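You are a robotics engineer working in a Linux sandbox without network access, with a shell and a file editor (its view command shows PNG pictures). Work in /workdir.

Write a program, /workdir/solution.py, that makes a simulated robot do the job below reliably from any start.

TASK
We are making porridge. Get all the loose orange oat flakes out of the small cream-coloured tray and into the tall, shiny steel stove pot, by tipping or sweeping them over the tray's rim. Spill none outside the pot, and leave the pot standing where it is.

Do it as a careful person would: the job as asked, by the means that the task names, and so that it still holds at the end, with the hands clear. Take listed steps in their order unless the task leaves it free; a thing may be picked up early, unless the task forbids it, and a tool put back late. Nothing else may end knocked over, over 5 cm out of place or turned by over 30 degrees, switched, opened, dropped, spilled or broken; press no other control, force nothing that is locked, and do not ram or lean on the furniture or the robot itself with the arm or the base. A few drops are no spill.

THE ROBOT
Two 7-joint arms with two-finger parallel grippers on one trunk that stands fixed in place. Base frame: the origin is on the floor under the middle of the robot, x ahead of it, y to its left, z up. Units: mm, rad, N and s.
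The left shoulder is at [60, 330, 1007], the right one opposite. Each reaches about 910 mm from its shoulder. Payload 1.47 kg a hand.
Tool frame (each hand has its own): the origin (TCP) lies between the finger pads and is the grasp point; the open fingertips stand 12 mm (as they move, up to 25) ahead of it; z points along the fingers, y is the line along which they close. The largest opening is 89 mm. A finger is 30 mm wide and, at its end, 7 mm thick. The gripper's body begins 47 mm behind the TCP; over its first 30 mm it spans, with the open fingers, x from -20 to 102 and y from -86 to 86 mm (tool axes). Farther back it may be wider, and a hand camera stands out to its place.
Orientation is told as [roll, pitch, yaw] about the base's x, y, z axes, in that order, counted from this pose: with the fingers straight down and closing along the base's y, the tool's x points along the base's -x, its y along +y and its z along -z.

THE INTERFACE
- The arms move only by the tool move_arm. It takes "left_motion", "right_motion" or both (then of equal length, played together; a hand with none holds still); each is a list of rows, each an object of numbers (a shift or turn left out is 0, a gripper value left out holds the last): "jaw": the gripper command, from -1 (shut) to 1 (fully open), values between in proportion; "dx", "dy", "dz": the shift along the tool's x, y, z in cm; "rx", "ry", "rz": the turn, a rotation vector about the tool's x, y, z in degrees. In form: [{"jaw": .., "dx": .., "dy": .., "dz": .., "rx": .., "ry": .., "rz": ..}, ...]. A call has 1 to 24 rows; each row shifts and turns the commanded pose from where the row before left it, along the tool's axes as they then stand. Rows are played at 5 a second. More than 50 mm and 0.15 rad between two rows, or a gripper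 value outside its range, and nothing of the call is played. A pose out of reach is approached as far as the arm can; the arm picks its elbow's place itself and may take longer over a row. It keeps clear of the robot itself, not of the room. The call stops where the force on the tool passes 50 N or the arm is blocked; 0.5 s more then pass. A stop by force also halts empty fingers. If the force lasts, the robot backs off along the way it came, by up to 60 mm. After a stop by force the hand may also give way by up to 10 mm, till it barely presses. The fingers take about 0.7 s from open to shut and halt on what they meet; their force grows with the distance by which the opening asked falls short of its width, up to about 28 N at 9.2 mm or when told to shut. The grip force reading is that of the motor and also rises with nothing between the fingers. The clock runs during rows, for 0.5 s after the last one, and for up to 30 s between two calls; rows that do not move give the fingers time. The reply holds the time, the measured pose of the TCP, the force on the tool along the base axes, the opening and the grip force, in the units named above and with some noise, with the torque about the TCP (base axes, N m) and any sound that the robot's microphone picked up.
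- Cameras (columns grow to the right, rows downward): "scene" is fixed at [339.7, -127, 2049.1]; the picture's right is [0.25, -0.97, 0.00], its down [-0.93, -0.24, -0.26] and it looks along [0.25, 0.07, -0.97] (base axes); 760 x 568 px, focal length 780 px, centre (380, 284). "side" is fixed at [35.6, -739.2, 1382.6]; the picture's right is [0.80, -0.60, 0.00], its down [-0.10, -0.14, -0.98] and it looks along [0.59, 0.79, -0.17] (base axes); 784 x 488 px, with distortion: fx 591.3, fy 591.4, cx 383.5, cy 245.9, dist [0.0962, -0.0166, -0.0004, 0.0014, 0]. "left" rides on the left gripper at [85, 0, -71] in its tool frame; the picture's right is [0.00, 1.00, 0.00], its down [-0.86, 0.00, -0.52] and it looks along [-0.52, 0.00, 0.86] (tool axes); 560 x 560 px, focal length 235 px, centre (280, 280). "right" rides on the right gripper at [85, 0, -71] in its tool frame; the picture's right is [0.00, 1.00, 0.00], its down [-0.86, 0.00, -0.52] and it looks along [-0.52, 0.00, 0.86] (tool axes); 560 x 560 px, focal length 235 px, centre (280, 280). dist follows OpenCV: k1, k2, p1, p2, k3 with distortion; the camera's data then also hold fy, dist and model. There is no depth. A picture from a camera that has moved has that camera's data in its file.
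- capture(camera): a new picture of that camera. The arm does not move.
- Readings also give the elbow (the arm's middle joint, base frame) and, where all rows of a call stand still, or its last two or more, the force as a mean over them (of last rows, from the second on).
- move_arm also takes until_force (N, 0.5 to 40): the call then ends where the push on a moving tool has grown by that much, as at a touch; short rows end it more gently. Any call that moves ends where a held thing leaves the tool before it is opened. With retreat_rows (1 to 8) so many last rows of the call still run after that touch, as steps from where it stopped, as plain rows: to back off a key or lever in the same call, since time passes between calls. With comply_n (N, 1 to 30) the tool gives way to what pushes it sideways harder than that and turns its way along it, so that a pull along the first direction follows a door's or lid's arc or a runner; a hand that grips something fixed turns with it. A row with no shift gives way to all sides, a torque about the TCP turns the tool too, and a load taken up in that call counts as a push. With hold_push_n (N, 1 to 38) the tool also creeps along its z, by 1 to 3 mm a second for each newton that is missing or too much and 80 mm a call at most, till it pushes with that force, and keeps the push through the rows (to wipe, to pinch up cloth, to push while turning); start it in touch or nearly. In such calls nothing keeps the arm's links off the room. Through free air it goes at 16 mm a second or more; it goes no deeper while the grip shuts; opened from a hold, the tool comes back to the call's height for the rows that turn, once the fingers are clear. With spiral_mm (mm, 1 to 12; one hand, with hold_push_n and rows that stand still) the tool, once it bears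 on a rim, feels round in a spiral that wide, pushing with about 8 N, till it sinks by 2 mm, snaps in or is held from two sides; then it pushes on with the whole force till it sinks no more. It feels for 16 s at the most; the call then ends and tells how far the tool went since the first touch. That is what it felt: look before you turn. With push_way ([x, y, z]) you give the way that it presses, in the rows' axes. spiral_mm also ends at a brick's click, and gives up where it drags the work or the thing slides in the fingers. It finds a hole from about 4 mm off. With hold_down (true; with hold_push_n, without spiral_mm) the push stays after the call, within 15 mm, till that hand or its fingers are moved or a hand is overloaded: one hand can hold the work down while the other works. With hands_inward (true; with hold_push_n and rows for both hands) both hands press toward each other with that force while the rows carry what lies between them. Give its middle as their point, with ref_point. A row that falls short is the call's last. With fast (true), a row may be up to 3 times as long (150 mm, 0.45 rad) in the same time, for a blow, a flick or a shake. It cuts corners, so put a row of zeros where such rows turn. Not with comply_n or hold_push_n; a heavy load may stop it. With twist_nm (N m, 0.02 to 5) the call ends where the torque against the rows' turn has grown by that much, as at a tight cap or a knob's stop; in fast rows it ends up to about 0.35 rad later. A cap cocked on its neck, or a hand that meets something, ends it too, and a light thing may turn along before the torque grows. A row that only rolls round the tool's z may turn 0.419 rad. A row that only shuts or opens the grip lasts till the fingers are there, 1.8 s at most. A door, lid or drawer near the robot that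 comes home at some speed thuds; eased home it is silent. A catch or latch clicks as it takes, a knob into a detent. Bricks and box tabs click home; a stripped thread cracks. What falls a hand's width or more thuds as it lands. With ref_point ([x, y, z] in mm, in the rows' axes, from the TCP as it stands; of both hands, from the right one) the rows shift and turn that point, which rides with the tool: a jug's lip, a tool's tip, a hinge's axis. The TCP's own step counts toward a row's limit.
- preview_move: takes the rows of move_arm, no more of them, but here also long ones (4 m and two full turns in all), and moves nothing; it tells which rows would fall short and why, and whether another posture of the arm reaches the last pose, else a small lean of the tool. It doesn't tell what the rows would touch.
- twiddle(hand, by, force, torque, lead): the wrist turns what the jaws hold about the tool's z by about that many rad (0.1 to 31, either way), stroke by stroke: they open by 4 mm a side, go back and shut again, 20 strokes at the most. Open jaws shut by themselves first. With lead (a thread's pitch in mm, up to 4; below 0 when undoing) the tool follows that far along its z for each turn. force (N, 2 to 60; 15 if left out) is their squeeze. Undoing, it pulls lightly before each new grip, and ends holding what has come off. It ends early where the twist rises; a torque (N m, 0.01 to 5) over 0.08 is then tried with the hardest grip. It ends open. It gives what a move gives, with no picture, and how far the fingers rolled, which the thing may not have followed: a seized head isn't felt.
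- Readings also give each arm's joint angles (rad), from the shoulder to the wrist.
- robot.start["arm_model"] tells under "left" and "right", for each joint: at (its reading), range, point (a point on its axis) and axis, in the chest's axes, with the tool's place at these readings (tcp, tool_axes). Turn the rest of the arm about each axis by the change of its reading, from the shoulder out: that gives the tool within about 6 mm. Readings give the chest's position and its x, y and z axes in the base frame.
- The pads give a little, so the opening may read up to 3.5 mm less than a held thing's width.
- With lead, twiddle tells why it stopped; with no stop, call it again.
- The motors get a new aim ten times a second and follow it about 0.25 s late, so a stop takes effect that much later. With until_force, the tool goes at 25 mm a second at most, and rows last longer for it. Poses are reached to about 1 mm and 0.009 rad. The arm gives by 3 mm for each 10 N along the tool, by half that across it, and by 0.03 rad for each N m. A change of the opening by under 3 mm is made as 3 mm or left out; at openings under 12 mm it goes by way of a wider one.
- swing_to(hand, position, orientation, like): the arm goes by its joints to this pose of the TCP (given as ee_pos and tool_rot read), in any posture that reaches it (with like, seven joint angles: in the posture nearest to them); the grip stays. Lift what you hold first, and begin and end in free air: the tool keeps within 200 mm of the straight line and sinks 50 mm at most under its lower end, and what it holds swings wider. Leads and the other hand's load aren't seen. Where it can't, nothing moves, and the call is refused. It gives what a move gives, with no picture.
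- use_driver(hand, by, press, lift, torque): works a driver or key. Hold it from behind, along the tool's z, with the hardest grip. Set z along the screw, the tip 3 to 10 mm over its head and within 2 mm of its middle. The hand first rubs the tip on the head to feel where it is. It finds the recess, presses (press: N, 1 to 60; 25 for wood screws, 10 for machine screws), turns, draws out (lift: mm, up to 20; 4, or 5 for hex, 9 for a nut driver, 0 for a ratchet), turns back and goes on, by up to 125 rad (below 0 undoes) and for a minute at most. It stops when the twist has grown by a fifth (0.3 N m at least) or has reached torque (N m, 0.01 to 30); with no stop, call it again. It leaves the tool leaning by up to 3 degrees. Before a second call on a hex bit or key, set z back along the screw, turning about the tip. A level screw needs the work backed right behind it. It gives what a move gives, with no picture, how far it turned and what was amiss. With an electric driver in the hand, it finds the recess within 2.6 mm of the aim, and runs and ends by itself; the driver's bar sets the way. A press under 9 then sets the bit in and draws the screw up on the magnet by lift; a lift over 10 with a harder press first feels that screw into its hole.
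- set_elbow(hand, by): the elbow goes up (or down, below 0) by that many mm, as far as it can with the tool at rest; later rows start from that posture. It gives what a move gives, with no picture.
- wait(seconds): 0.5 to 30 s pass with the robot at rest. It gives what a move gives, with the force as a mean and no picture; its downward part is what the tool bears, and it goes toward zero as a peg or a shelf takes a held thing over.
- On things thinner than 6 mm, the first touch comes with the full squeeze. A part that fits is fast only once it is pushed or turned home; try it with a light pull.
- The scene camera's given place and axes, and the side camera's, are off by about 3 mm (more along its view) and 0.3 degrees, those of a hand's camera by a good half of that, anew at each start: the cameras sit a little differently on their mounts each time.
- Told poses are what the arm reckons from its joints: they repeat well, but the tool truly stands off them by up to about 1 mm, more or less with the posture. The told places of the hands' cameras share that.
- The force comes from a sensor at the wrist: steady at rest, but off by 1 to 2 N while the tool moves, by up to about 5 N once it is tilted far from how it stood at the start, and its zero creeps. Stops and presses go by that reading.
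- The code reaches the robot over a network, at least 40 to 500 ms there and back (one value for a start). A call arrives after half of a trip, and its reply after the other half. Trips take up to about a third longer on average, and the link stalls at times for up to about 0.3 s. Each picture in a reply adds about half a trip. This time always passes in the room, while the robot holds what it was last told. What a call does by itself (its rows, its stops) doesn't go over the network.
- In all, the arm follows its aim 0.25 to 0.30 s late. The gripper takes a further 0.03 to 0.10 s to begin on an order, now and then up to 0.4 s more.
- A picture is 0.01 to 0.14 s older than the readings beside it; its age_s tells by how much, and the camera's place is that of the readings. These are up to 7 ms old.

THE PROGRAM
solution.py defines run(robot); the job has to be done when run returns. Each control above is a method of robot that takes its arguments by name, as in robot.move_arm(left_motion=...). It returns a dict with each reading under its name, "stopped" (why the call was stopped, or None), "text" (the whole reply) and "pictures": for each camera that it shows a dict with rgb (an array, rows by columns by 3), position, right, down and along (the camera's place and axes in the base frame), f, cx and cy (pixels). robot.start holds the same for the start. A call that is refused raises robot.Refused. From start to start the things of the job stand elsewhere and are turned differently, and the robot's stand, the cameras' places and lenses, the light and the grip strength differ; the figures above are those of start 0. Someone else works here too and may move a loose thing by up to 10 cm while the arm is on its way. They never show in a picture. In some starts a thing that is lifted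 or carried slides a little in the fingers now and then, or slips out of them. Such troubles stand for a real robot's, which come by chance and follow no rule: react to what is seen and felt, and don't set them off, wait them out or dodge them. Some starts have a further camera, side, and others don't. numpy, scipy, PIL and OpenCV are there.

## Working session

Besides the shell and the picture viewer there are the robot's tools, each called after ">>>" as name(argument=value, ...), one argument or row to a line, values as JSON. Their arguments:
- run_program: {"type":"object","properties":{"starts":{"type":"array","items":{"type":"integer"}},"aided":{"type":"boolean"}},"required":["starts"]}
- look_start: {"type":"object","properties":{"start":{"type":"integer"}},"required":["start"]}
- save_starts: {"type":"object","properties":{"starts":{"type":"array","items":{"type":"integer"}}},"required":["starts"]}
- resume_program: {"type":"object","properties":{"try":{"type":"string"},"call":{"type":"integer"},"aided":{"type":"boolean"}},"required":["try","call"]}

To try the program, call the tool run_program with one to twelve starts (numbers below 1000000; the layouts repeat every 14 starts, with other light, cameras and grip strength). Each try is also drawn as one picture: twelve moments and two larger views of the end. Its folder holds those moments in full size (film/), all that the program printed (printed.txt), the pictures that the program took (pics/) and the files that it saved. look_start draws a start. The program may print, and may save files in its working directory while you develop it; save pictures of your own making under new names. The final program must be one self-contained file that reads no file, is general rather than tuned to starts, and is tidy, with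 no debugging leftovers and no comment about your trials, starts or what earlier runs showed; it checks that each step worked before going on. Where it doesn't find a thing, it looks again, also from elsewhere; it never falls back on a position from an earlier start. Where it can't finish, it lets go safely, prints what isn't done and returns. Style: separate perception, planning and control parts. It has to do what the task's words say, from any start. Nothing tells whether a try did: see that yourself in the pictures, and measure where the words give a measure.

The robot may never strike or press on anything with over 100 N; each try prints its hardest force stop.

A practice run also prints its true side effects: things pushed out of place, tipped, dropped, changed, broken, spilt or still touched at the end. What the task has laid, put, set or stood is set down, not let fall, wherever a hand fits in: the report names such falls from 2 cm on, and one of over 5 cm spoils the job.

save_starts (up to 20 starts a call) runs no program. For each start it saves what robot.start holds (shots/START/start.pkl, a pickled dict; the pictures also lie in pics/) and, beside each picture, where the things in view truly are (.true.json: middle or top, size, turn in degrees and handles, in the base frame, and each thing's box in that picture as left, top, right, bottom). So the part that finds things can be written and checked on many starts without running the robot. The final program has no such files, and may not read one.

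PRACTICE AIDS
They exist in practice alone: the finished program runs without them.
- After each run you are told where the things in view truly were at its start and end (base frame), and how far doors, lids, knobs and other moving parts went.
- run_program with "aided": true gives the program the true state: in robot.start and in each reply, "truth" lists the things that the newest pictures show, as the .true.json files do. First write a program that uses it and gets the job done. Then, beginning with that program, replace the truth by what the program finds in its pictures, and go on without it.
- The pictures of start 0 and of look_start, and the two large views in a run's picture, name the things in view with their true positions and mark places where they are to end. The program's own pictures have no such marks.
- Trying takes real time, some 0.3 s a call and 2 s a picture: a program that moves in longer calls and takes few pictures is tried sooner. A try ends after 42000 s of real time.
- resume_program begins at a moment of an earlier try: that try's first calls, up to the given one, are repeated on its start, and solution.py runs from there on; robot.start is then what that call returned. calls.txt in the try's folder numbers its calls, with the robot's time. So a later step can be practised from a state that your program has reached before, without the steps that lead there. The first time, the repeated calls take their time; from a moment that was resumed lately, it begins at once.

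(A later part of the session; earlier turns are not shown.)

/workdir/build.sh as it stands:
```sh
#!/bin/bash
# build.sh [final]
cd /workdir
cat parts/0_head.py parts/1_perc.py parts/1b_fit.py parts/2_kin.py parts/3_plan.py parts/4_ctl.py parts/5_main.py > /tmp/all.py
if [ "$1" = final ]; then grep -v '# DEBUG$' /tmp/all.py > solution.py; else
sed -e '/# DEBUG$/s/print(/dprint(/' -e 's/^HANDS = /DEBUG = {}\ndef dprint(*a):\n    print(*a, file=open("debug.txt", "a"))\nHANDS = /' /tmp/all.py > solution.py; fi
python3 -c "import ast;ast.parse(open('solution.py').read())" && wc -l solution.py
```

```bash
cd /workdir && ls runs | tail -14 && python3 spill.py 013; for s in 302 305; do echo == $s; grep -v '^   ' runs/013_start$s/debug.txt | cut -c1-220; done
```

```text
009_start51
009_start56
013_start300
013_start301
013_start302
013_start303
013_start304
013_start305
013_start306
013_start307
013_start308
013_start309
013_start310
013_start311
300 in tray 0 stray cells per view [0, 0, 0, 0]
301 in tray 0 stray cells per view [0, 0, 0, 0]
302 in tray 0 stray cells per view [0, 0, 0, 0, 0, 0, 0, 0, 0, 0, 0]
303 in tray 0 stray cells per view [0, 0, 0, 0]
304 in tray 0 stray cells per view [0, 0, 0, 0]
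305 in tray 0 stray cells per view [0, 0, 0, 0, 0, 0, 0, 0, 0, 0, 0]
306 in tray 0 stray cells per view [0, 0, 0, 0]
307 in tray 0 stray cells per view [0, 0, 0, 0]
308 in tray 0 stray cells per view [0, 0, 0, 0]
309 in tray 0 stray cells per view [0, 0, 0, 0]
310 in tray 0 stray cells per view [0, 0, 0, 0]
311 in tray 0 stray cells per view [0, 0, 0, 0]
== 302
survey 1 False False [534.  12. 904.] [ 736.   -73.1 1094. ] [646.2 160.8] 115.4 1.0 0.89
plan left [1. 0. 0.] [-0. -1. -0.] [ 25. 205.] 3.89 [624. 232.]
tray (array([643.5, 167.1]), np.float64(115.3)) 0.98 3.7
confirm pot [ 736.   -73.1 1094. ] [(103, 120, 49.4, [736.0, -73.1])]
tray (array([644. , 166.9]), np.float64(115.4)) 0.98 0.5
calibrate [ 0.3 -0.6 -0.8] 0.92 [-0.9 -0.7 -1. ] [0.4 0.2 0.1]
grip (18, 5, 14) (18, 5, 13) 0.27 4.0 [-0.5 -0.  -0.8] [ 0.   3.4 -0. ] depth 20.7
grip (0, 0, 0) (0, 0, 0) 0.0 0.0 [0. 0. 0.] [-0. -0. -0.] depth 20.7
grip (0, 0, 0) (0, 0, 0) 0.0 0.0 [0. 0. 0.] [-0.  0.  0.] depth 20.7
grip (0, 0, 0) (0, 0, 0) 0.0 0.0 [0. 0. 0.] [-0. -0.  0.] depth 20.7
survey 1 False False [534.  12. 904.] [ 736.   -73.1 1094. ] [625.  228.3] 44.9 1.0 0.87
plan right [ 0. -1.  0.] [ 1.  0. -0.] [ 40. -86.] 0.53 Pour(corner=array([1., 1.]), heading=np.float64(2.5132741228718345), swing=np.float64(0.0))
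tray (array([622.5, 231.5]), np.float64(44.5)) 0.85 4.8
confirm pot [ 736.   -73.1 1094. ] [(100, 120, 49.4, [736.0, -73.1])]
tray (array([622.9, 231.5]), np.float64(44.6)) 0.8 0.9
calibrate [-0.5  0.5  0.5] 0.7 [2.4 0.7 1.3] [-0.3 -1.2  0.2]
grip (37, 5, 33) (39, 5, 35) 0.56 2.2 [-0.6  0.  -1.9] [-0.  -0.4  0. ] depth 25.5
grip (30, 11, 19) (48, 30, 12) 0.18 0.0 [-0.  0.  0.] [-0.  0.  0.] depth 25.5
pour 0.37 Pour(corner=array([1., 1.]), heading=np.float64(2.5132741228718345), swing=np.float64(0.0))
grip (57, 8, 43) (70, 14, 60) 0.54 9.9 [-0.9  0.1  6. ] [-0.  -2.4  0. ] depth 20.3
pot [ 734.8  -71.  1094. ] [(92, 120, 49.4, [734.8, -71.0])]
tilt 55.0
grip (43, 16, 37) (43, 16, 37) 0.36 4.2 [ 0.2  0.  -4.1] [-0.   0.1  0. ] depth 23.5
pot [ 734.5  -71.4 1094. ] [(52, 58, 49.8, [734.5, -71.4])]
tilt 70.0
grip (0, 0, 0) (0, 0, 0) 0.0 0.0 [0. 0. 0.] [0. 0. 0.] depth 23.5
pot [ 734.   -70.9 1094. ] [(45, 54, 49.7, [734.0, -70.9])]
tilt 80.0
grip (0, 0, 0) (0, 0, 0) 0.0 0.0 [0. 0. 0.] [ 0. -0.  0.] depth 23.5
pot [ 734.   -70.9 1094. ] [(52, 58, 49.7, [734.0, -70.9])]
tilt 92.0
grip (0, 0, 0) (0, 0, 0) 0.0 0.0 [0. 0. 0.] [ 0. -0.  0.] depth 23.5
tilt 104.0
grip (0, 0, 0) (0, 0, 0) 0.0 0.0 [0. 0. 0.] [-0. -0.  0.] depth 23.5
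tilt 118.0
grip (0, 0, 0) (0, 0, 0) 0.0 0.0 [0. 0. 0.] [ 0. -0.  0.] depth 23.5
tilt 155.0
grip (51, 1, 33) (51, 1, 33) 0.48 5.9 [-0.3  0.  -1.3] [-0.   2.8  0. ] depth 24.5
grip (29, 4, 24) (34, 6, 25) 0.45 6.0 [-3.1 -0.  -1.1] [ 0.   3.6 -0. ] depth 23.7
emptied True 0.19
grip (0, 0, 0) (68, 9, 53) 0.53 23.4 [ 4.3 -0.  11.4] [ 0. -9.  0.] depth 18.1
grip (0, 0, 0) (0, 0, 0) 0.0 0.0 [ 0. -0.  0.] [ 0. -0.  0.] depth 18.1
survey 1 True False [534.  12. 904.] [ 736.   -73.1 1094. ] [624.9 227.5] 44.3 0.0 0.19
plan left [1. 0. 0.] [-0. -1. -0.] [  25. -185.] 0.69 [642.94199335 165.93002071]
tray (array([623.3, 232.3]), np.float64(44.3)) 0.92 1.5
confirm pot [ 735.9  -73.1 1094. ] [(98, 120, 49.4, [735.9, -73.1])]
tray (array([623.6, 232.8]), np.float64(44.2)) 0.91 -0.3
calibrate [-0.1 -0.1  0.2] 0.91 [-1.4 -0.1  0.1] [0.1 0.2 0.1]
grip (0, 0, 0) (15, 0, 13) 0.43 1.3 [-0.3 -0.   0.3] [ 0.   1.2 -0. ] depth 22.8
grip (0, 0, 0) (0, 0, 0) 0.0 0.0 [0. 0. 0.] [0. 0. 0.] depth 22.8
grip (0, 0, 0) (0, 0, 0) 0.0 0.0 [ 0.  0. -0.] [-0.  0.  0.] depth 22.8
grip (0, 0, 0) (0, 0, 0) 0.0 0.0 [0. 0. 0.] [0. 0. 0.] depth 22.8
survey 1 True False [534.  12. 904.] [ 736.   -73.1 1094. ] [645.3 160.9] 115.0 0.0 0.23
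plan
== 305
survey 1 False False [584. -38. 904.] [ 726.   -85.1 1094. ] [734.6 126.5] 71.6 -1.0 0.87
plan left [1. 0. 0.] [-0. -1. -0.] [ 25. 162.] 4.79 [674. 142.]
tray (array([732.5, 128.3]), np.float64(71.4)) 0.98 3.0
confirm pot [ 726.   -85.1 1094. ] [(87, 120, 48.6, [726.0, -85.1])]
tray (array([732.6, 128.2]), np.float64(71.3)) 0.95 1.8
calibrate [ 0.   0.1 -1.4] 0.93 [ 0.5  0.1 -0.3] [-0.2 -0.   0.1]
grip (0, 0, 0) (0, 0, 0) 0.0 0.0 [-0.  0.  0.] [-0.  0. -0.] depth 23.3
grip (0, 0, 0) (16, 2, 16) 0.45 13.7 [-3.5  0.  13. ] [-0.   0.4  0. ] depth 10.0
grip (0, 0, 0) (0, 0, 0) 0.0 0.0 [0. 0. 0.] [-0. -0. -0.] depth 10.0
grip (37, 3, 29) (37, 3, 27) 0.5 4.7 [-0.5 -0.   3.4] [ 0.  -1.2 -0. ] depth 6.8
survey 1 False False [584. -38. 904.] [ 725.9  -85.1 1094. ] [676.2 136.9] 38.1 -1.0 0.82
plan right [0. 1. 0.] [ 1. -0. -0.] [ 55. -92.] 1.73 Pour(corner=array([ 1., -1.]), heading=np.float64(-1.2566370614359172), swing=np.float64(0.0))
tray (array([672.6, 140.7]), np.float64(37.8)) 0.99 0.5
confirm pot [ 725.8  -85.1 1094. ] [(92, 120, 48.7, [725.8, -85.1])]
tray (array([672.6, 140.2]), np.float64(38.0)) 0.96 -0.6
calibrate [ 0.2 -0.2  0.1] 0.96 [ 1.  -0.3  0.8] [-0.3  0.2 -0. ]
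grip (6, 2, 4) (6, 2, 4) 0.1 0.0 [-0. -0.  0.] [ 0.  0. -0.] depth 21.3
grip (6, 0, 4) (6, 0, 5) 0.24 0.0 [-0. -0.  0.] [0. 0. 0.] depth 21.3
pour 1.57 Pour(corner=array([ 1., -1.]), heading=np.float64(-1.2566370614359172), swing=np.float64(0.0))
grip (68, 14, 57) (68, 14, 55) 0.52 7.3 [-1.5 -0.   3.6] [ 0.  -2.1  0. ] depth 17.7
pot [ 723.   -81.1 1094. ] [(47, 49, 49.0, [723.0, -81.1])]
tilt 55.0
grip (0, 0, 0) (0, 0, 0) 0.0 0.0 [0. 0. 0.] [-0. -0. -0.] depth 17.7
pot [ 722.8  -81.2 1094. ] [(62, 67, 49.2, [722.8, -81.2])]
tilt 70.0
grip (8, 4, 1) (8, 4, 1) -0.13 0.0 [-0.  0.  0.] [-0.  0.  0.] depth 17.7
pot [ 722.8  -81.4 1094. ] [(64, 73, 49.3, [722.8, -81.4])]
tilt 80.0
grip (0, 0, 0) (0, 0, 0) 0.0 0.0 [-0.  0.  0.] [-0.  0. -0.] depth 17.7
pot [ 722.6  -80.8 1094. ] [(56, 69, 49.6, [722.6, -80.8])]
tilt 92.0
grip (55, 11, 45) (55, 11, 44) 0.49 4.0 [-0.8  0.   1.8] [-0.  3.  0.] depth 16.5
tilt 104.0
grip (7, 3, 2) (7, 3, 2) -0.05 0.0 [0. 0. 0.] [-0.  0. -0.] depth 16.5
tilt 118.0
grip (6, 1, 2) (6, 1, 1) 0.05 0.0 [-0.  0.  0.] [-0.  0. -0.] depth 16.5
tilt 155.0
grip (0, 0, 0) (0, 0, 0) 0.0 0.0 [-0.  0.  0.] [-0.  0.  0.] depth 16.5
grip (0, 0, 0) (0, 0, 0) 0.0 0.0 [-0.  0.  0.] [-0.  0.  0.] depth 16.5
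emptied True 0.18
grip (60, 9, 59) (61, 10, 61) 0.67 10.2 [-0.2 -0.   2.6] [ 0.  -4.7  0. ] depth 14.0
grip (0, 0, 0) (0, 0, 0) 0.0 0.0 [-0. -0. -0.] [0. 0. 0.] depth 14.0
survey 1 True False [584. -38. 904.] [ 726.1  -85.  1094. ] [674. 138.] 38.0 0.0 0.25
plan left [1. 0. 0.] [-0. -1. -0.] [  25. -192.] 1.31 [731.98843335 127.59466464]
tray (array([671.5, 139.8]), np.float64(37.9)) 1.0 1.5
confirm pot [ 726.2  -85.1 1094. ] [(88, 120, 48.7, [726.2, -85.1])]
tray (array([672.4, 139.8]), np.float64(37.7)) 0.92 0.4
calibrate [ 0.  0. -0.] 0.91 [-0.8  0.   0.2] [-0.3  0.1  0.1]
grip (0, 0, 0) (0, 0, 0) 0.0 0.0 [0. 0. 0.] [-0. -0. -0.] depth 23.4
grip (15, 1, 14) (15, 1, 13) 0.43 1.3 [-0.2  0.   0.5] [-0.   1.1  0. ] depth 22.8
grip (0, 0, 0) (0, 0, 0) 0.0 0.0 [-0.  0.  0.] [0. 0. 0.] depth 22.8
grip (0, 0, 0) (0, 0, 0) 0.0 0.0 [-0.  0. -0.] [-0.  0. -0.] depth 22.8
survey 1 True False [584. -38. 904.] [ 726.1  -85.1 1094. ] [732.8 124.8] 71.3 0.0 0.19
plan
```

View /workdir/v.png

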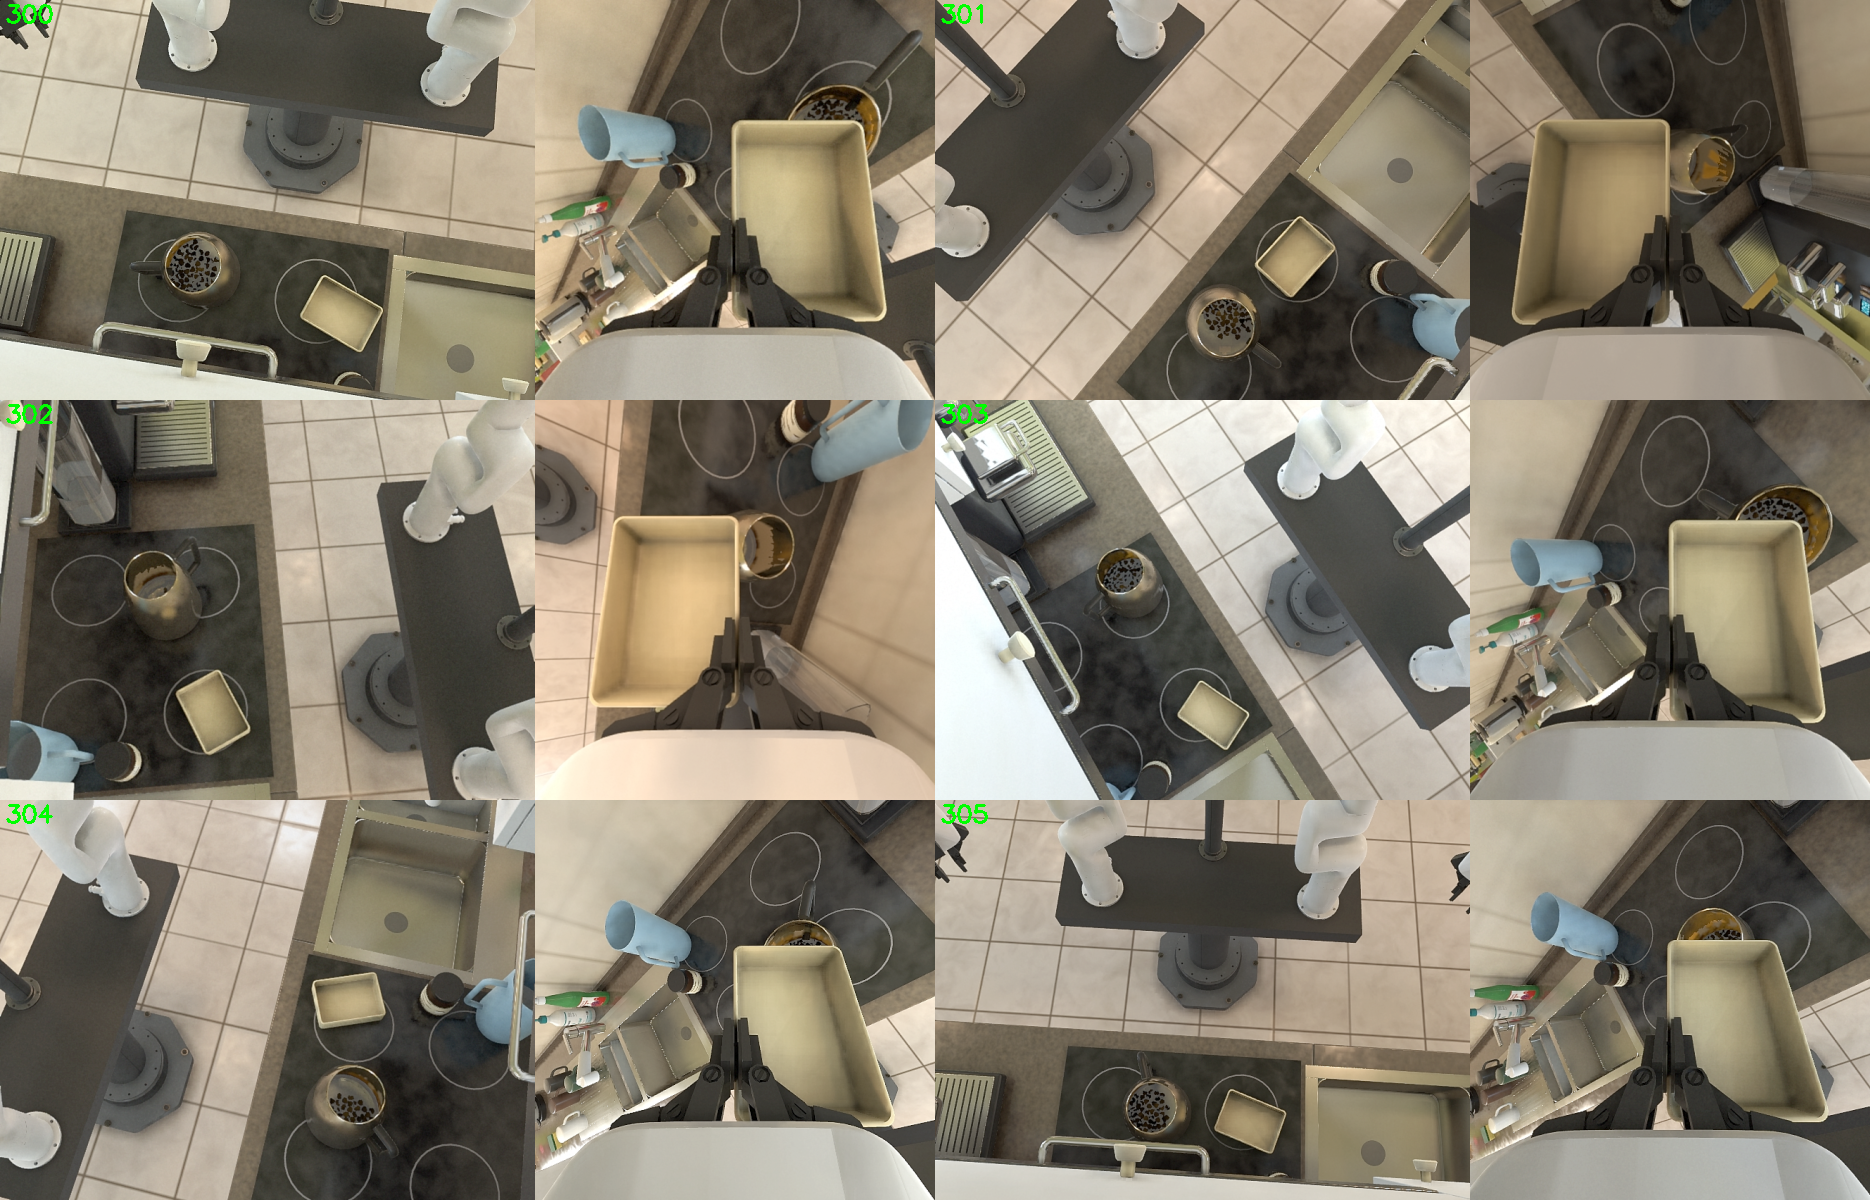

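View /workdir/v1.png

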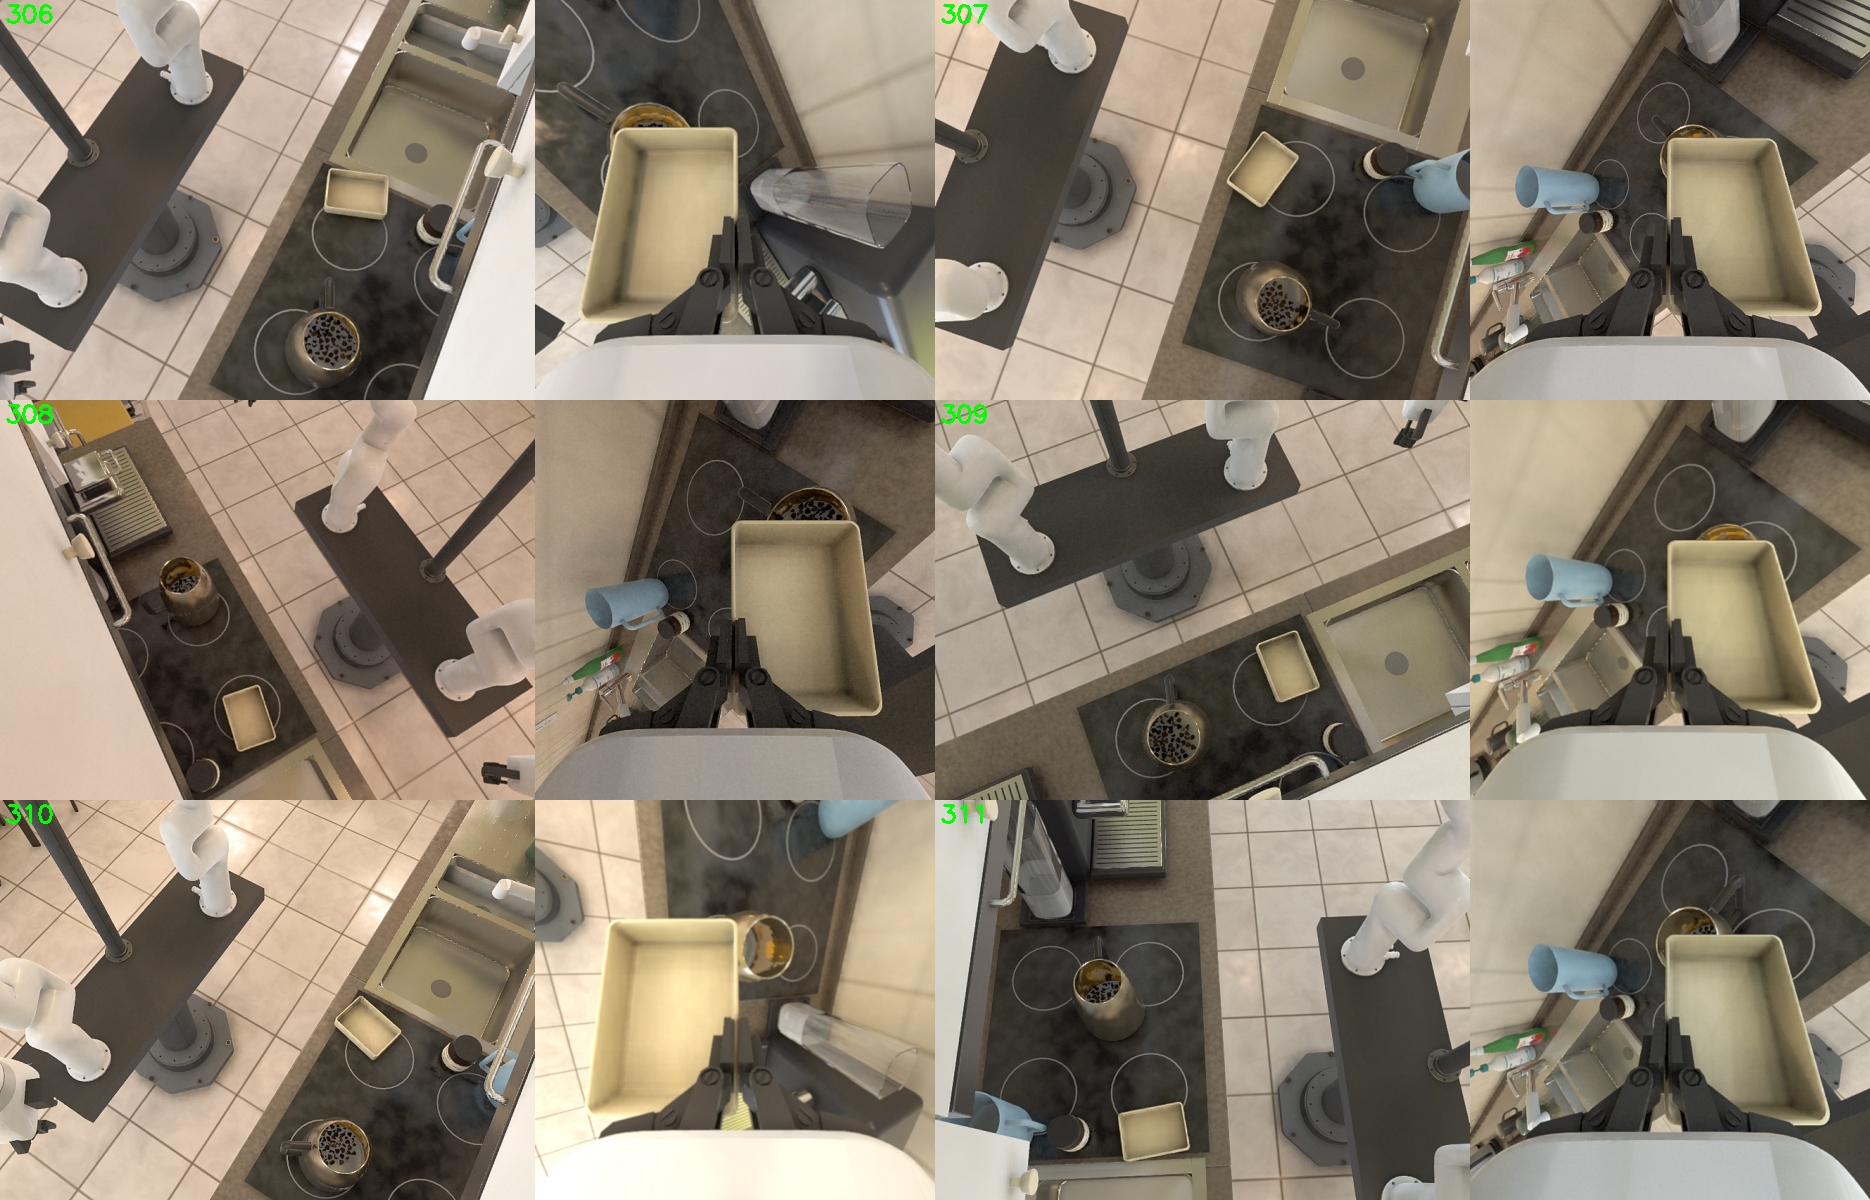

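```bash
cd /workdir && ./build.sh final && md5sum solution.py && grep -n -i -E 'debug|inject|truth|open\(' solution.py
```

```text
1417 solution.py
34281da9555c4651717b212276a351dd  solution.py
```

>>> run_program(
  starts=[312,313,314,315,316,317,318,319,320,321,322,323],
  aided=false,
)

```text
start 312: the program ran to its end; ended at 210 s after 95 calls; force stops 0; side effects: none; picture: runs/014_start312/film.png
truly, at the start (base frame, mm): nut tray middle [643.0, 226.0, 921.0], turned -51.0 degrees; steel stove pot middle [740.0, -126.0, 999.0], turned -83.0 degrees
truly, at the end (base frame, mm): nut tray middle [643.0, 227.0, 921.0], turned -51.0 degrees; steel stove pot middle [740.0, -126.0, 999.0], turned -83.0 degrees
truly, parts that move: hob front left dial turns from -165 (shut) to 0 (open) degrees: 0 at the start, 0 to 0 on the way, 0 at the end; hob back left dial turns from -165 (shut) to 0 (open) degrees: 0 at the start, 0 to 0 on the way, 0 at the end; hob back right dial turns from -165 (shut) to 0 (open) degrees: 0 at the start, 0 to 0 on the way, 0 at the end; hob front right dial turns from -165 (shut) to 0 (open) degrees: 0 at the start, 0 to 0 on the way, 0 at the end; capsule coffee machine capsule lid turns from 0 (shut) to 75 (open) degrees: -0 at the start, -0 to -0 on the way, -0 at the end; cooker hood pull-out screen slides from 0 (shut) to 160 (open) mm: 0 at the start, 0 to 0 on the way, 0 at the end
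Looking again: the tray is sliding out of the fingers.
Done: the flakes are in the pot and the tray is back in its place.

start 313: the program ran to its end; ended at 134 s after 49 calls; force stops 0; side effects: none; picture: runs/014_start313/film.png
truly, at the start (base frame, mm): nut tray middle [752.0, -3.0, 921.0], turned 52.0 degrees; steel stove pot middle [780.0, -282.0, 999.0], turned 3.0 degrees
truly, at the end (base frame, mm): nut tray middle [753.0, -3.0, 921.0], turned 52.0 degrees; steel stove pot middle [780.0, -282.0, 999.0], turned 3.0 degrees
truly, parts that move: hob front left dial turns from -165 (shut) to 0 (open) degrees: 0 at the start, 0 to 0 on the way, 0 at the end; hob back left dial turns from -165 (shut) to 0 (open) degrees: 0 at the start, 0 to 0 on the way, 0 at the end; hob back right dial turns from -165 (shut) to 0 (open) degrees: 0 at the start, 0 to 0 on the way, 0 at the end; hob front right dial turns from -165 (shut) to 0 (open) degrees: 0 at the start, 0 to 0 on the way, 0 at the end; capsule coffee machine capsule lid turns from 0 (shut) to 75 (open) degrees: -0 at the start, -0 to -0 on the way, -0 at the end; cooker hood pull-out screen slides from 0 (shut) to 160 (open) mm: 0 at the start, 0 to 0 on the way, 0 at the end; capsule coffee machine espresso key slides from 0 (shut) to 2 (open) mm: -0 at the start, -0 to -0 on the way, -0 at the end
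Done: the flakes are in the pot and the tray is back in its place.

start 314: the program ran to its end; ended at 122 s after 49 calls; force stops 0; side effects: none; picture: runs/014_start314/film.png
truly, at the start (base frame, mm): nut tray middle [678.0, 111.0, 921.0], turned -111.0 degrees; steel stove pot middle [642.0, -202.0, 999.0], turned -81.0 degrees
truly, at the end (base frame, mm): nut tray middle [677.0, 112.0, 921.0], turned -111.0 degrees; steel stove pot middle [642.0, -202.0, 999.0], turned -81.0 degrees; capsule coffee machine capsule lid middle [735.0, -590.0, 1184.0], turned to -0.0 degrees (shut 0.0, open 75.0)
truly, parts that move: hob front left dial turns from -165 (shut) to 0 (open) degrees: 0 at the start, 0 to 0 on the way, 0 at the end; hob back left dial turns from -165 (shut) to 0 (open) degrees: 0 at the start, 0 to 0 on the way, 0 at the end; hob back right dial turns from -165 (shut) to 0 (open) degrees: 0 at the start, 0 to 0 on the way, 0 at the end; hob front right dial turns from -165 (shut) to 0 (open) degrees: 0 at the start, 0 to 0 on the way, 0 at the end; cooker hood pull-out screen slides from 0 (shut) to 160 (open) mm: 0 at the start, 0 to 0 on the way, 0 at the end; capsule coffee machine capsule lid turns from 0 (shut) to 75 (open) degrees: -0 at the start, -0 to -0 on the way, -0 at the end
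Done: the flakes are in the pot and the tray is back in its place.

start 315: the program ran to its end; ended at 110 s after 45 calls; force stops 0; side effects: none; picture: runs/014_start315/film.png
truly, at the start (base frame, mm): nut tray middle [699.0, 110.0, 921.0], turned 87.0 degrees; steel stove pot middle [690.0, -85.0, 999.0], turned 5.0 degrees
truly, at the end (base frame, mm): nut tray middle [696.0, 110.0, 921.0], turned 87.0 degrees; steel stove pot middle [690.0, -85.0, 999.0], turned 5.0 degrees
truly, parts that move: hob front left dial turns from -165 (shut) to 0 (open) degrees: 0 at the start, 0 to 0 on the way, 0 at the end; hob back left dial turns from -165 (shut) to 0 (open) degrees: 0 at the start, 0 to 0 on the way, 0 at the end; hob back right dial turns from -165 (shut) to 0 (open) degrees: 0 at the start, 0 to 0 on the way, 0 at the end; hob front right dial turns from -165 (shut) to 0 (open) degrees: 0 at the start, 0 to 0 on the way, 0 at the end; cooker hood pull-out screen slides from 0 (shut) to 160 (open) mm: 0 at the start, 0 to 0 on the way, 0 at the end; capsule coffee machine capsule lid turns from 0 (shut) to 75 (open) degrees: -0 at the start, -0 to -0 on the way, -0 at the end
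Done: the flakes are in the pot and the tray is back in its place.

start 316: the program ran to its end; ended at 207 s after 93 calls; force stops 0; side effects: none; picture: runs/014_start316/film.png
truly, at the start (base frame, mm): nut tray middle [644.0, 166.0, 921.0], turned -65.0 degrees; steel stove pot middle [718.0, -87.0, 999.0], turned -132.0 degrees
truly, at the end (base frame, mm): nut tray middle [644.0, 164.0, 921.0], turned -65.0 degrees; steel stove pot middle [718.0, -87.0, 999.0], turned -132.0 degrees; capsule coffee machine capsule lid middle [735.0, -490.0, 1184.0], turned to -0.0 degrees (shut 0.0, open 75.0)
truly, parts that move: capsule coffee machine capsule lid turns from 0 (shut) to 75 (open) degrees: -0 at the start, -0 to -0 on the way, -0 at the end; hob front left dial turns from -165 (shut) to 0 (open) degrees: 0 at the start, 0 to 0 on the way, 0 at the end; hob back left dial turns from -165 (shut) to 0 (open) degrees: 0 at the start, 0 to 0 on the way, 0 at the end; hob back right dial turns from -165 (shut) to 0 (open) degrees: 0 at the start, 0 to 0 on the way, 0 at the end; hob front right dial turns from -165 (shut) to 0 (open) degrees: 0 at the start, 0 to 0 on the way, 0 at the end; cooker hood pull-out screen slides from 0 (shut) to 160 (open) mm: 0 at the start, 0 to 0 on the way, 0 at the end
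Done: the flakes are in the pot and the tray is back in its place.

start 317: the program ran to its end; ended at 131 s after 48 calls; force stops 0; side effects: none; picture: runs/014_start317/film.png
truly, at the start (base frame, mm): nut tray middle [637.0, 100.0, 921.0], turned -67.0 degrees; steel stove pot middle [665.0, -258.0, 999.0], turned 15.0 degrees
truly, at the end (base frame, mm): nut tray middle [636.0, 99.0, 921.0], turned -66.0 degrees; steel stove pot middle [665.0, -258.0, 999.0], turned 15.0 degrees; capsule coffee machine capsule lid middle [735.0, -590.0, 1184.0], turned to -0.0 degrees (shut 0.0, open 75.0)
truly, parts that move: hob front left dial turns from -165 (shut) to 0 (open) degrees: 0 at the start, 0 to 0 on the way, 0 at the end; hob back left dial turns from -165 (shut) to 0 (open) degrees: 0 at the start, 0 to 0 on the way, 0 at the end; hob back right dial turns from -165 (shut) to 0 (open) degrees: 0 at the start, 0 to 0 on the way, 0 at the end; hob front right dial turns from -165 (shut) to 0 (open) degrees: 0 at the start, 0 to 0 on the way, 0 at the end; cooker hood pull-out screen slides from 0 (shut) to 160 (open) mm: 0 at the start, 0 to 0 on the way, 0 at the end; capsule coffee machine capsule lid turns from 0 (shut) to 75 (open) degrees: -0 at the start, -0 to -0 on the way, -0 at the end
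Done: the flakes are in the pot and the tray is back in its place.

start 318: the program ran to its end; ended at 125 s after 48 calls; force stops 0; side effects: none; picture: runs/014_start318/film.png
truly, at the start (base frame, mm): nut tray middle [687.0, 100.0, 921.0], turned 22.0 degrees; steel stove pot middle [735.0, -149.0, 999.0], turned -42.0 degrees
truly, at the end (base frame, mm): nut tray middle [687.0, 98.0, 921.0], turned 22.0 degrees; steel stove pot middle [735.0, -149.0, 999.0], turned -42.0 degrees
truly, parts that move: hob front left dial turns from -165 (shut) to 0 (open) degrees: 0 at the start, 0 to 0 on the way, 0 at the end; hob back left dial turns from -165 (shut) to 0 (open) degrees: 0 at the start, 0 to 0 on the way, 0 at the end; hob back right dial turns from -165 (shut) to 0 (open) degrees: 0 at the start, 0 to 0 on the way, 0 at the end; hob front right dial turns from -165 (shut) to 0 (open) degrees: 0 at the start, 0 to 0 on the way, 0 at the end; cooker hood pull-out screen slides from 0 (shut) to 160 (open) mm: 0 at the start, 0 to 0 on the way, 0 at the end
Done: the flakes are in the pot and the tray is back in its place.

start 319: the program ran to its end; ended at 245 s after 114 calls; force stops 0; side effects: none; picture: runs/014_start319/film.png
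truly, at the start (base frame, mm): nut tray middle [733.0, 130.0, 921.0], turned 72.0 degrees; steel stove pot middle [702.0, -90.0, 999.0], turned -162.0 degrees
truly, at the end (base frame, mm): nut tray middle [733.0, 131.0, 921.0], turned 72.0 degrees; steel stove pot middle [702.0, -90.0, 999.0], turned -162.0 degrees
truly, parts that move: hob front left dial turns from -165 (shut) to 0 (open) degrees: 0 at the start, 0 to 0 on the way, 0 at the end; hob back left dial turns from -165 (shut) to 0 (open) degrees: 0 at the start, 0 to 0 on the way, 0 at the end; hob back right dial turns from -165 (shut) to 0 (open) degrees: 0 at the start, 0 to 0 on the way, 0 at the end; hob front right dial turns from -165 (shut) to 0 (open) degrees: 0 at the start, 0 to 0 on the way, 0 at the end; cooker hood pull-out screen slides from 0 (shut) to 160 (open) mm: 0 at the start, 0 to 0 on the way, 0 at the end; capsule coffee machine capsule lid turns from 0 (shut) to 75 (open) degrees: -0 at the start, -0 to -0 on the way, -0 at the end
Looking again: the tray is sliding out of the fingers.
Done: the flakes are in the pot and the tray is back in its place.

start 320: the program ran to its end; ended at 118 s after 49 calls; force stops 0; side effects: none; picture: runs/014_start320/film.png
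truly, at the start (base frame, mm): nut tray middle [634.0, 149.0, 921.0], turned 18.0 degrees; steel stove pot middle [697.0, -184.0, 999.0], turned 114.0 degrees
truly, at the end (base frame, mm): nut tray middle [636.0, 150.0, 921.0], turned 18.0 degrees; steel stove pot middle [697.0, -184.0, 999.0], turned 114.0 degrees; capsule coffee machine capsule lid middle [735.0, -590.0, 1184.0], turned to -0.0 degrees (shut 0.0, open 75.0)
truly, parts that move: hob front left dial turns from -165 (shut) to 0 (open) degrees: 0 at the start, 0 to 0 on the way, 0 at the end; hob back left dial turns from -165 (shut) to 0 (open) degrees: 0 at the start, 0 to 0 on the way, 0 at the end; hob back right dial turns from -165 (shut) to 0 (open) degrees: 0 at the start, 0 to 0 on the way, 0 at the end; hob front right dial turns from -165 (shut) to 0 (open) degrees: 0 at the start, 0 to 0 on the way, 0 at the end; capsule coffee machine capsule lid turns from 0 (shut) to 75 (open) degrees: -0 at the start, -0 to -0 on the way, -0 at the end; cooker hood pull-out screen slides from 0 (shut) to 160 (open) mm: 0 at the start, 0 to 0 on the way, 0 at the end; capsule coffee machine espresso key slides from 0 (shut) to 2 (open) mm: -0 at the start, -0 to -0 on the way, -0 at the end; capsule coffee machine lungo key slides from 0 (shut) to 2 (open) mm: -0 at the start, -0 to -0 on the way, -0 at the end
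Done: the flakes are in the pot and the tray is back in its place.

start 321: the program ran to its end; ended at 119 s after 49 calls; force stops 0; side effects: none; picture: runs/014_start321/film.png
truly, at the start (base frame, mm): nut tray middle [629.0, 149.0, 921.0], turned -108.0 degrees; steel stove pot middle [753.0, -109.0, 999.0], turned -3.0 degrees
truly, at the end (base frame, mm): nut tray middle [630.0, 148.0, 921.0], turned -108.0 degrees; steel stove pot middle [753.0, -109.0, 999.0], turned -3.0 degrees
truly, parts that move: hob front left dial turns from -165 (shut) to 0 (open) degrees: 0 at the start, 0 to 0 on the way, 0 at the end; hob back left dial turns from -165 (shut) to 0 (open) degrees: 0 at the start, 0 to 0 on the way, 0 at the end; hob back right dial turns from -165 (shut) to 0 (open) degrees: 0 at the start, 0 to 0 on the way, 0 at the end; hob front right dial turns from -165 (shut) to 0 (open) degrees: 0 at the start, 0 to 0 on the way, 0 at the end; cooker hood pull-out screen slides from 0 (shut) to 160 (open) mm: 0 at the start, 0 to 0 on the way, 0 at the end; capsule coffee machine capsule lid turns from 0 (shut) to 75 (open) degrees: -0 at the start, -0 to -0 on the way, -0 at the end; capsule coffee machine espresso key slides from 0 (shut) to 2 (open) mm: -0 at the start, -0 to -0 on the way, -0 at the end
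Done: the flakes are in the pot and the tray is back in its place.

start 322: the program ran to its end; ended at 131 s after 49 calls; force stops 0; side effects: none; picture: runs/014_start322/film.png
truly, at the start (base frame, mm): nut tray middle [669.0, 135.0, 921.0], turned 80.0 degrees; steel stove pot middle [678.0, -226.0, 999.0], turned 0.0 degrees
truly, at the end (base frame, mm): nut tray middle [669.0, 136.0, 921.0], turned 80.0 degrees; steel stove pot middle [678.0, -226.0, 999.0], turned 0.0 degrees; capsule coffee machine capsule lid middle [735.0, -540.0, 1184.0], turned to -0.0 degrees (shut 0.0, open 75.0)
truly, parts that move: hob front left dial turns from -165 (shut) to 0 (open) degrees: 0 at the start, 0 to 0 on the way, 0 at the end; hob back left dial turns from -165 (shut) to 0 (open) degrees: 0 at the start, 0 to 0 on the way, 0 at the end; hob back right dial turns from -165 (shut) to 0 (open) degrees: 0 at the start, 0 to 0 on the way, 0 at the end; hob front right dial turns from -165 (shut) to 0 (open) degrees: 0 at the start, 0 to 0 on the way, 0 at the end; cooker hood pull-out screen slides from 0 (shut) to 160 (open) mm: 0 at the start, 0 to 0 on the way, 0 at the end; capsule coffee machine capsule lid turns from 0 (shut) to 75 (open) degrees: -0 at the start, -0 to -0 on the way, -0 at the end; capsule coffee machine espresso key slides from 0 (shut) to 2 (open) mm: -0 at the start, -0 to -0 on the way, -0 at the end
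Done: the flakes are in the pot and the tray is back in its place.

start 323: the program ran to its end; ended at 149 s after 59 calls; force stops 0; side effects: none; picture: runs/014_start323/film.png
truly, at the start (base frame, mm): nut tray middle [634.0, 158.0, 921.0], turned 177.0 degrees; steel stove pot middle [651.0, -119.0, 999.0], turned 164.0 degrees
truly, at the end (base frame, mm): nut tray middle [636.0, 160.0, 921.0], turned 177.0 degrees; steel stove pot middle [651.0, -119.0, 999.0], turned 164.0 degrees; capsule coffee machine capsule lid middle [735.0, -540.0, 1184.0], turned to -0.0 degrees (shut 0.0, open 75.0)
truly, parts that move: hob front left dial turns from -165 (shut) to 0 (open) degrees: 0 at the start, 0 to 0 on the way, 0 at the end; hob back left dial turns from -165 (shut) to 0 (open) degrees: 0 at the start, 0 to 0 on the way, 0 at the end; hob back right dial turns from -165 (shut) to 0 (open) degrees: 0 at the start, 0 to 0 on the way, 0 at the end; hob front right dial turns from -165 (shut) to 0 (open) degrees: 0 at the start, 0 to 0 on the way, 0 at the end; capsule coffee machine capsule lid turns from 0 (shut) to 75 (open) degrees: -0 at the start, -0 to -0 on the way, -0 at the end; cooker hood pull-out screen slides from 0 (shut) to 160 (open) mm: 0 at the start, 0 to 0 on the way, 0 at the end; capsule coffee machine espresso key slides from 0 (shut) to 2 (open) mm: -0 at the start, -0 to -0 on the way, -0 at the end
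Looking again: the tray is not where it was.
Done: the flakes are in the pot and the tray is back in its place.
```

```bash
cd /workdir && python3 spill.py 014; cat runs/014_start323/calls.txt | head -24 | cut -c1-200; ls runs/014_start323/pics | grep png; cat mont.py
```

```text
312 in tray 0 stray cells per view [0, 0, 0, 0, 0, 0, 0, 0, 0, 0, 0]
313 in tray 0 stray cells per view [0, 0, 0, 0]
314 in tray 0 stray cells per view [0, 0, 0, 0]
315 in tray 0 stray cells per view [0, 0, 0, 0]
316 in tray 0 stray cells per view [0, 0, 0, 0, 0, 0, 0, 0, 0, 0, 0]
317 in tray 0 stray cells per view [0, 0, 0, 0]
318 in tray 0 stray cells per view [0, 0, 0, 0]
319 in tray 0 stray cells per view [0, 0, 0, 0, 0, 0, 0, 0, 0, 0, 0]
320 in tray 0 stray cells per view [0, 0, 0, 0]
321 in tray 0 stray cells per view [0, 0, 0, 0]
322 in tray 0 stray cells per view [0, 0, 0, 0]
323 in tray 0 stray cells per view [0, 0, 0, 0]
1 0.2 s capture
2 7.4 s move_arm
3 9.2 s move_arm
4 13.2 s move_arm
5 17.3 s move_arm
6 17.6 s capture
7 18.2 s capture
8 21.8 s move_arm
9 22.1 s capture
10 23.7 s move_arm
11 26.9 s move_arm
12 30.3 s move_arm
13 33.7 s move_arm
14 34.0 s capture
15 39.3 s move_arm
16 42.7 s move_arm
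17 46.1 s move_arm
18 46.4 s capture
19 49.8 s move_arm
20 50.0 s capture
21 53.5 s move_arm
22 55.3 s move_arm
23 55.5 s capture
24 57.5 s move_arm
000_left.png
000_right.png
000_scene.png
000_side.png
001_scene.png
008_right.png
009_scene.png
011_right.png
018_scene.png
024_right.png
026_right.png
030_right.png
032_right.png
035_right.png
038_right.png
042_right.png
044_right.png
047_right.png
050_right.png
053_right.png
056_right.png
060_right.png
065_right.png
069_right.png
071_right.png
079_scene.png
import sys,glob,cv2,numpy as np,os
# mont.py run first last [size] : montage of the hand pictures
run=sys.argv[1];a,b=int(sys.argv[2]),int(sys.argv[3]);crop=len(sys.argv)>4
fs=[f for f in sorted(glob.glob(f'runs/{run}/pics/*.png')) if ('left' in f or 'right' in f) and a<=int(os.path.basename(f)[:3])<=b]
ims=[]
for f in fs:
    im=cv2.imread(f)
    im=cv2.resize(im[60:490,65:495] if crop else im,(430,430),interpolation=cv2.INTER_AREA)
    cv2.putText(im,os.path.basename(f)[:-4],(5,20),0,.6,(0,255,0),2);ims.append(im)
while len(ims)%4: ims.append(0*ims[0])
cv2.imwrite('v.png',np.vstack([np.hstack(ims[i:i+4]) for i in range(0,len(ims),4)]));print(len(fs))
```

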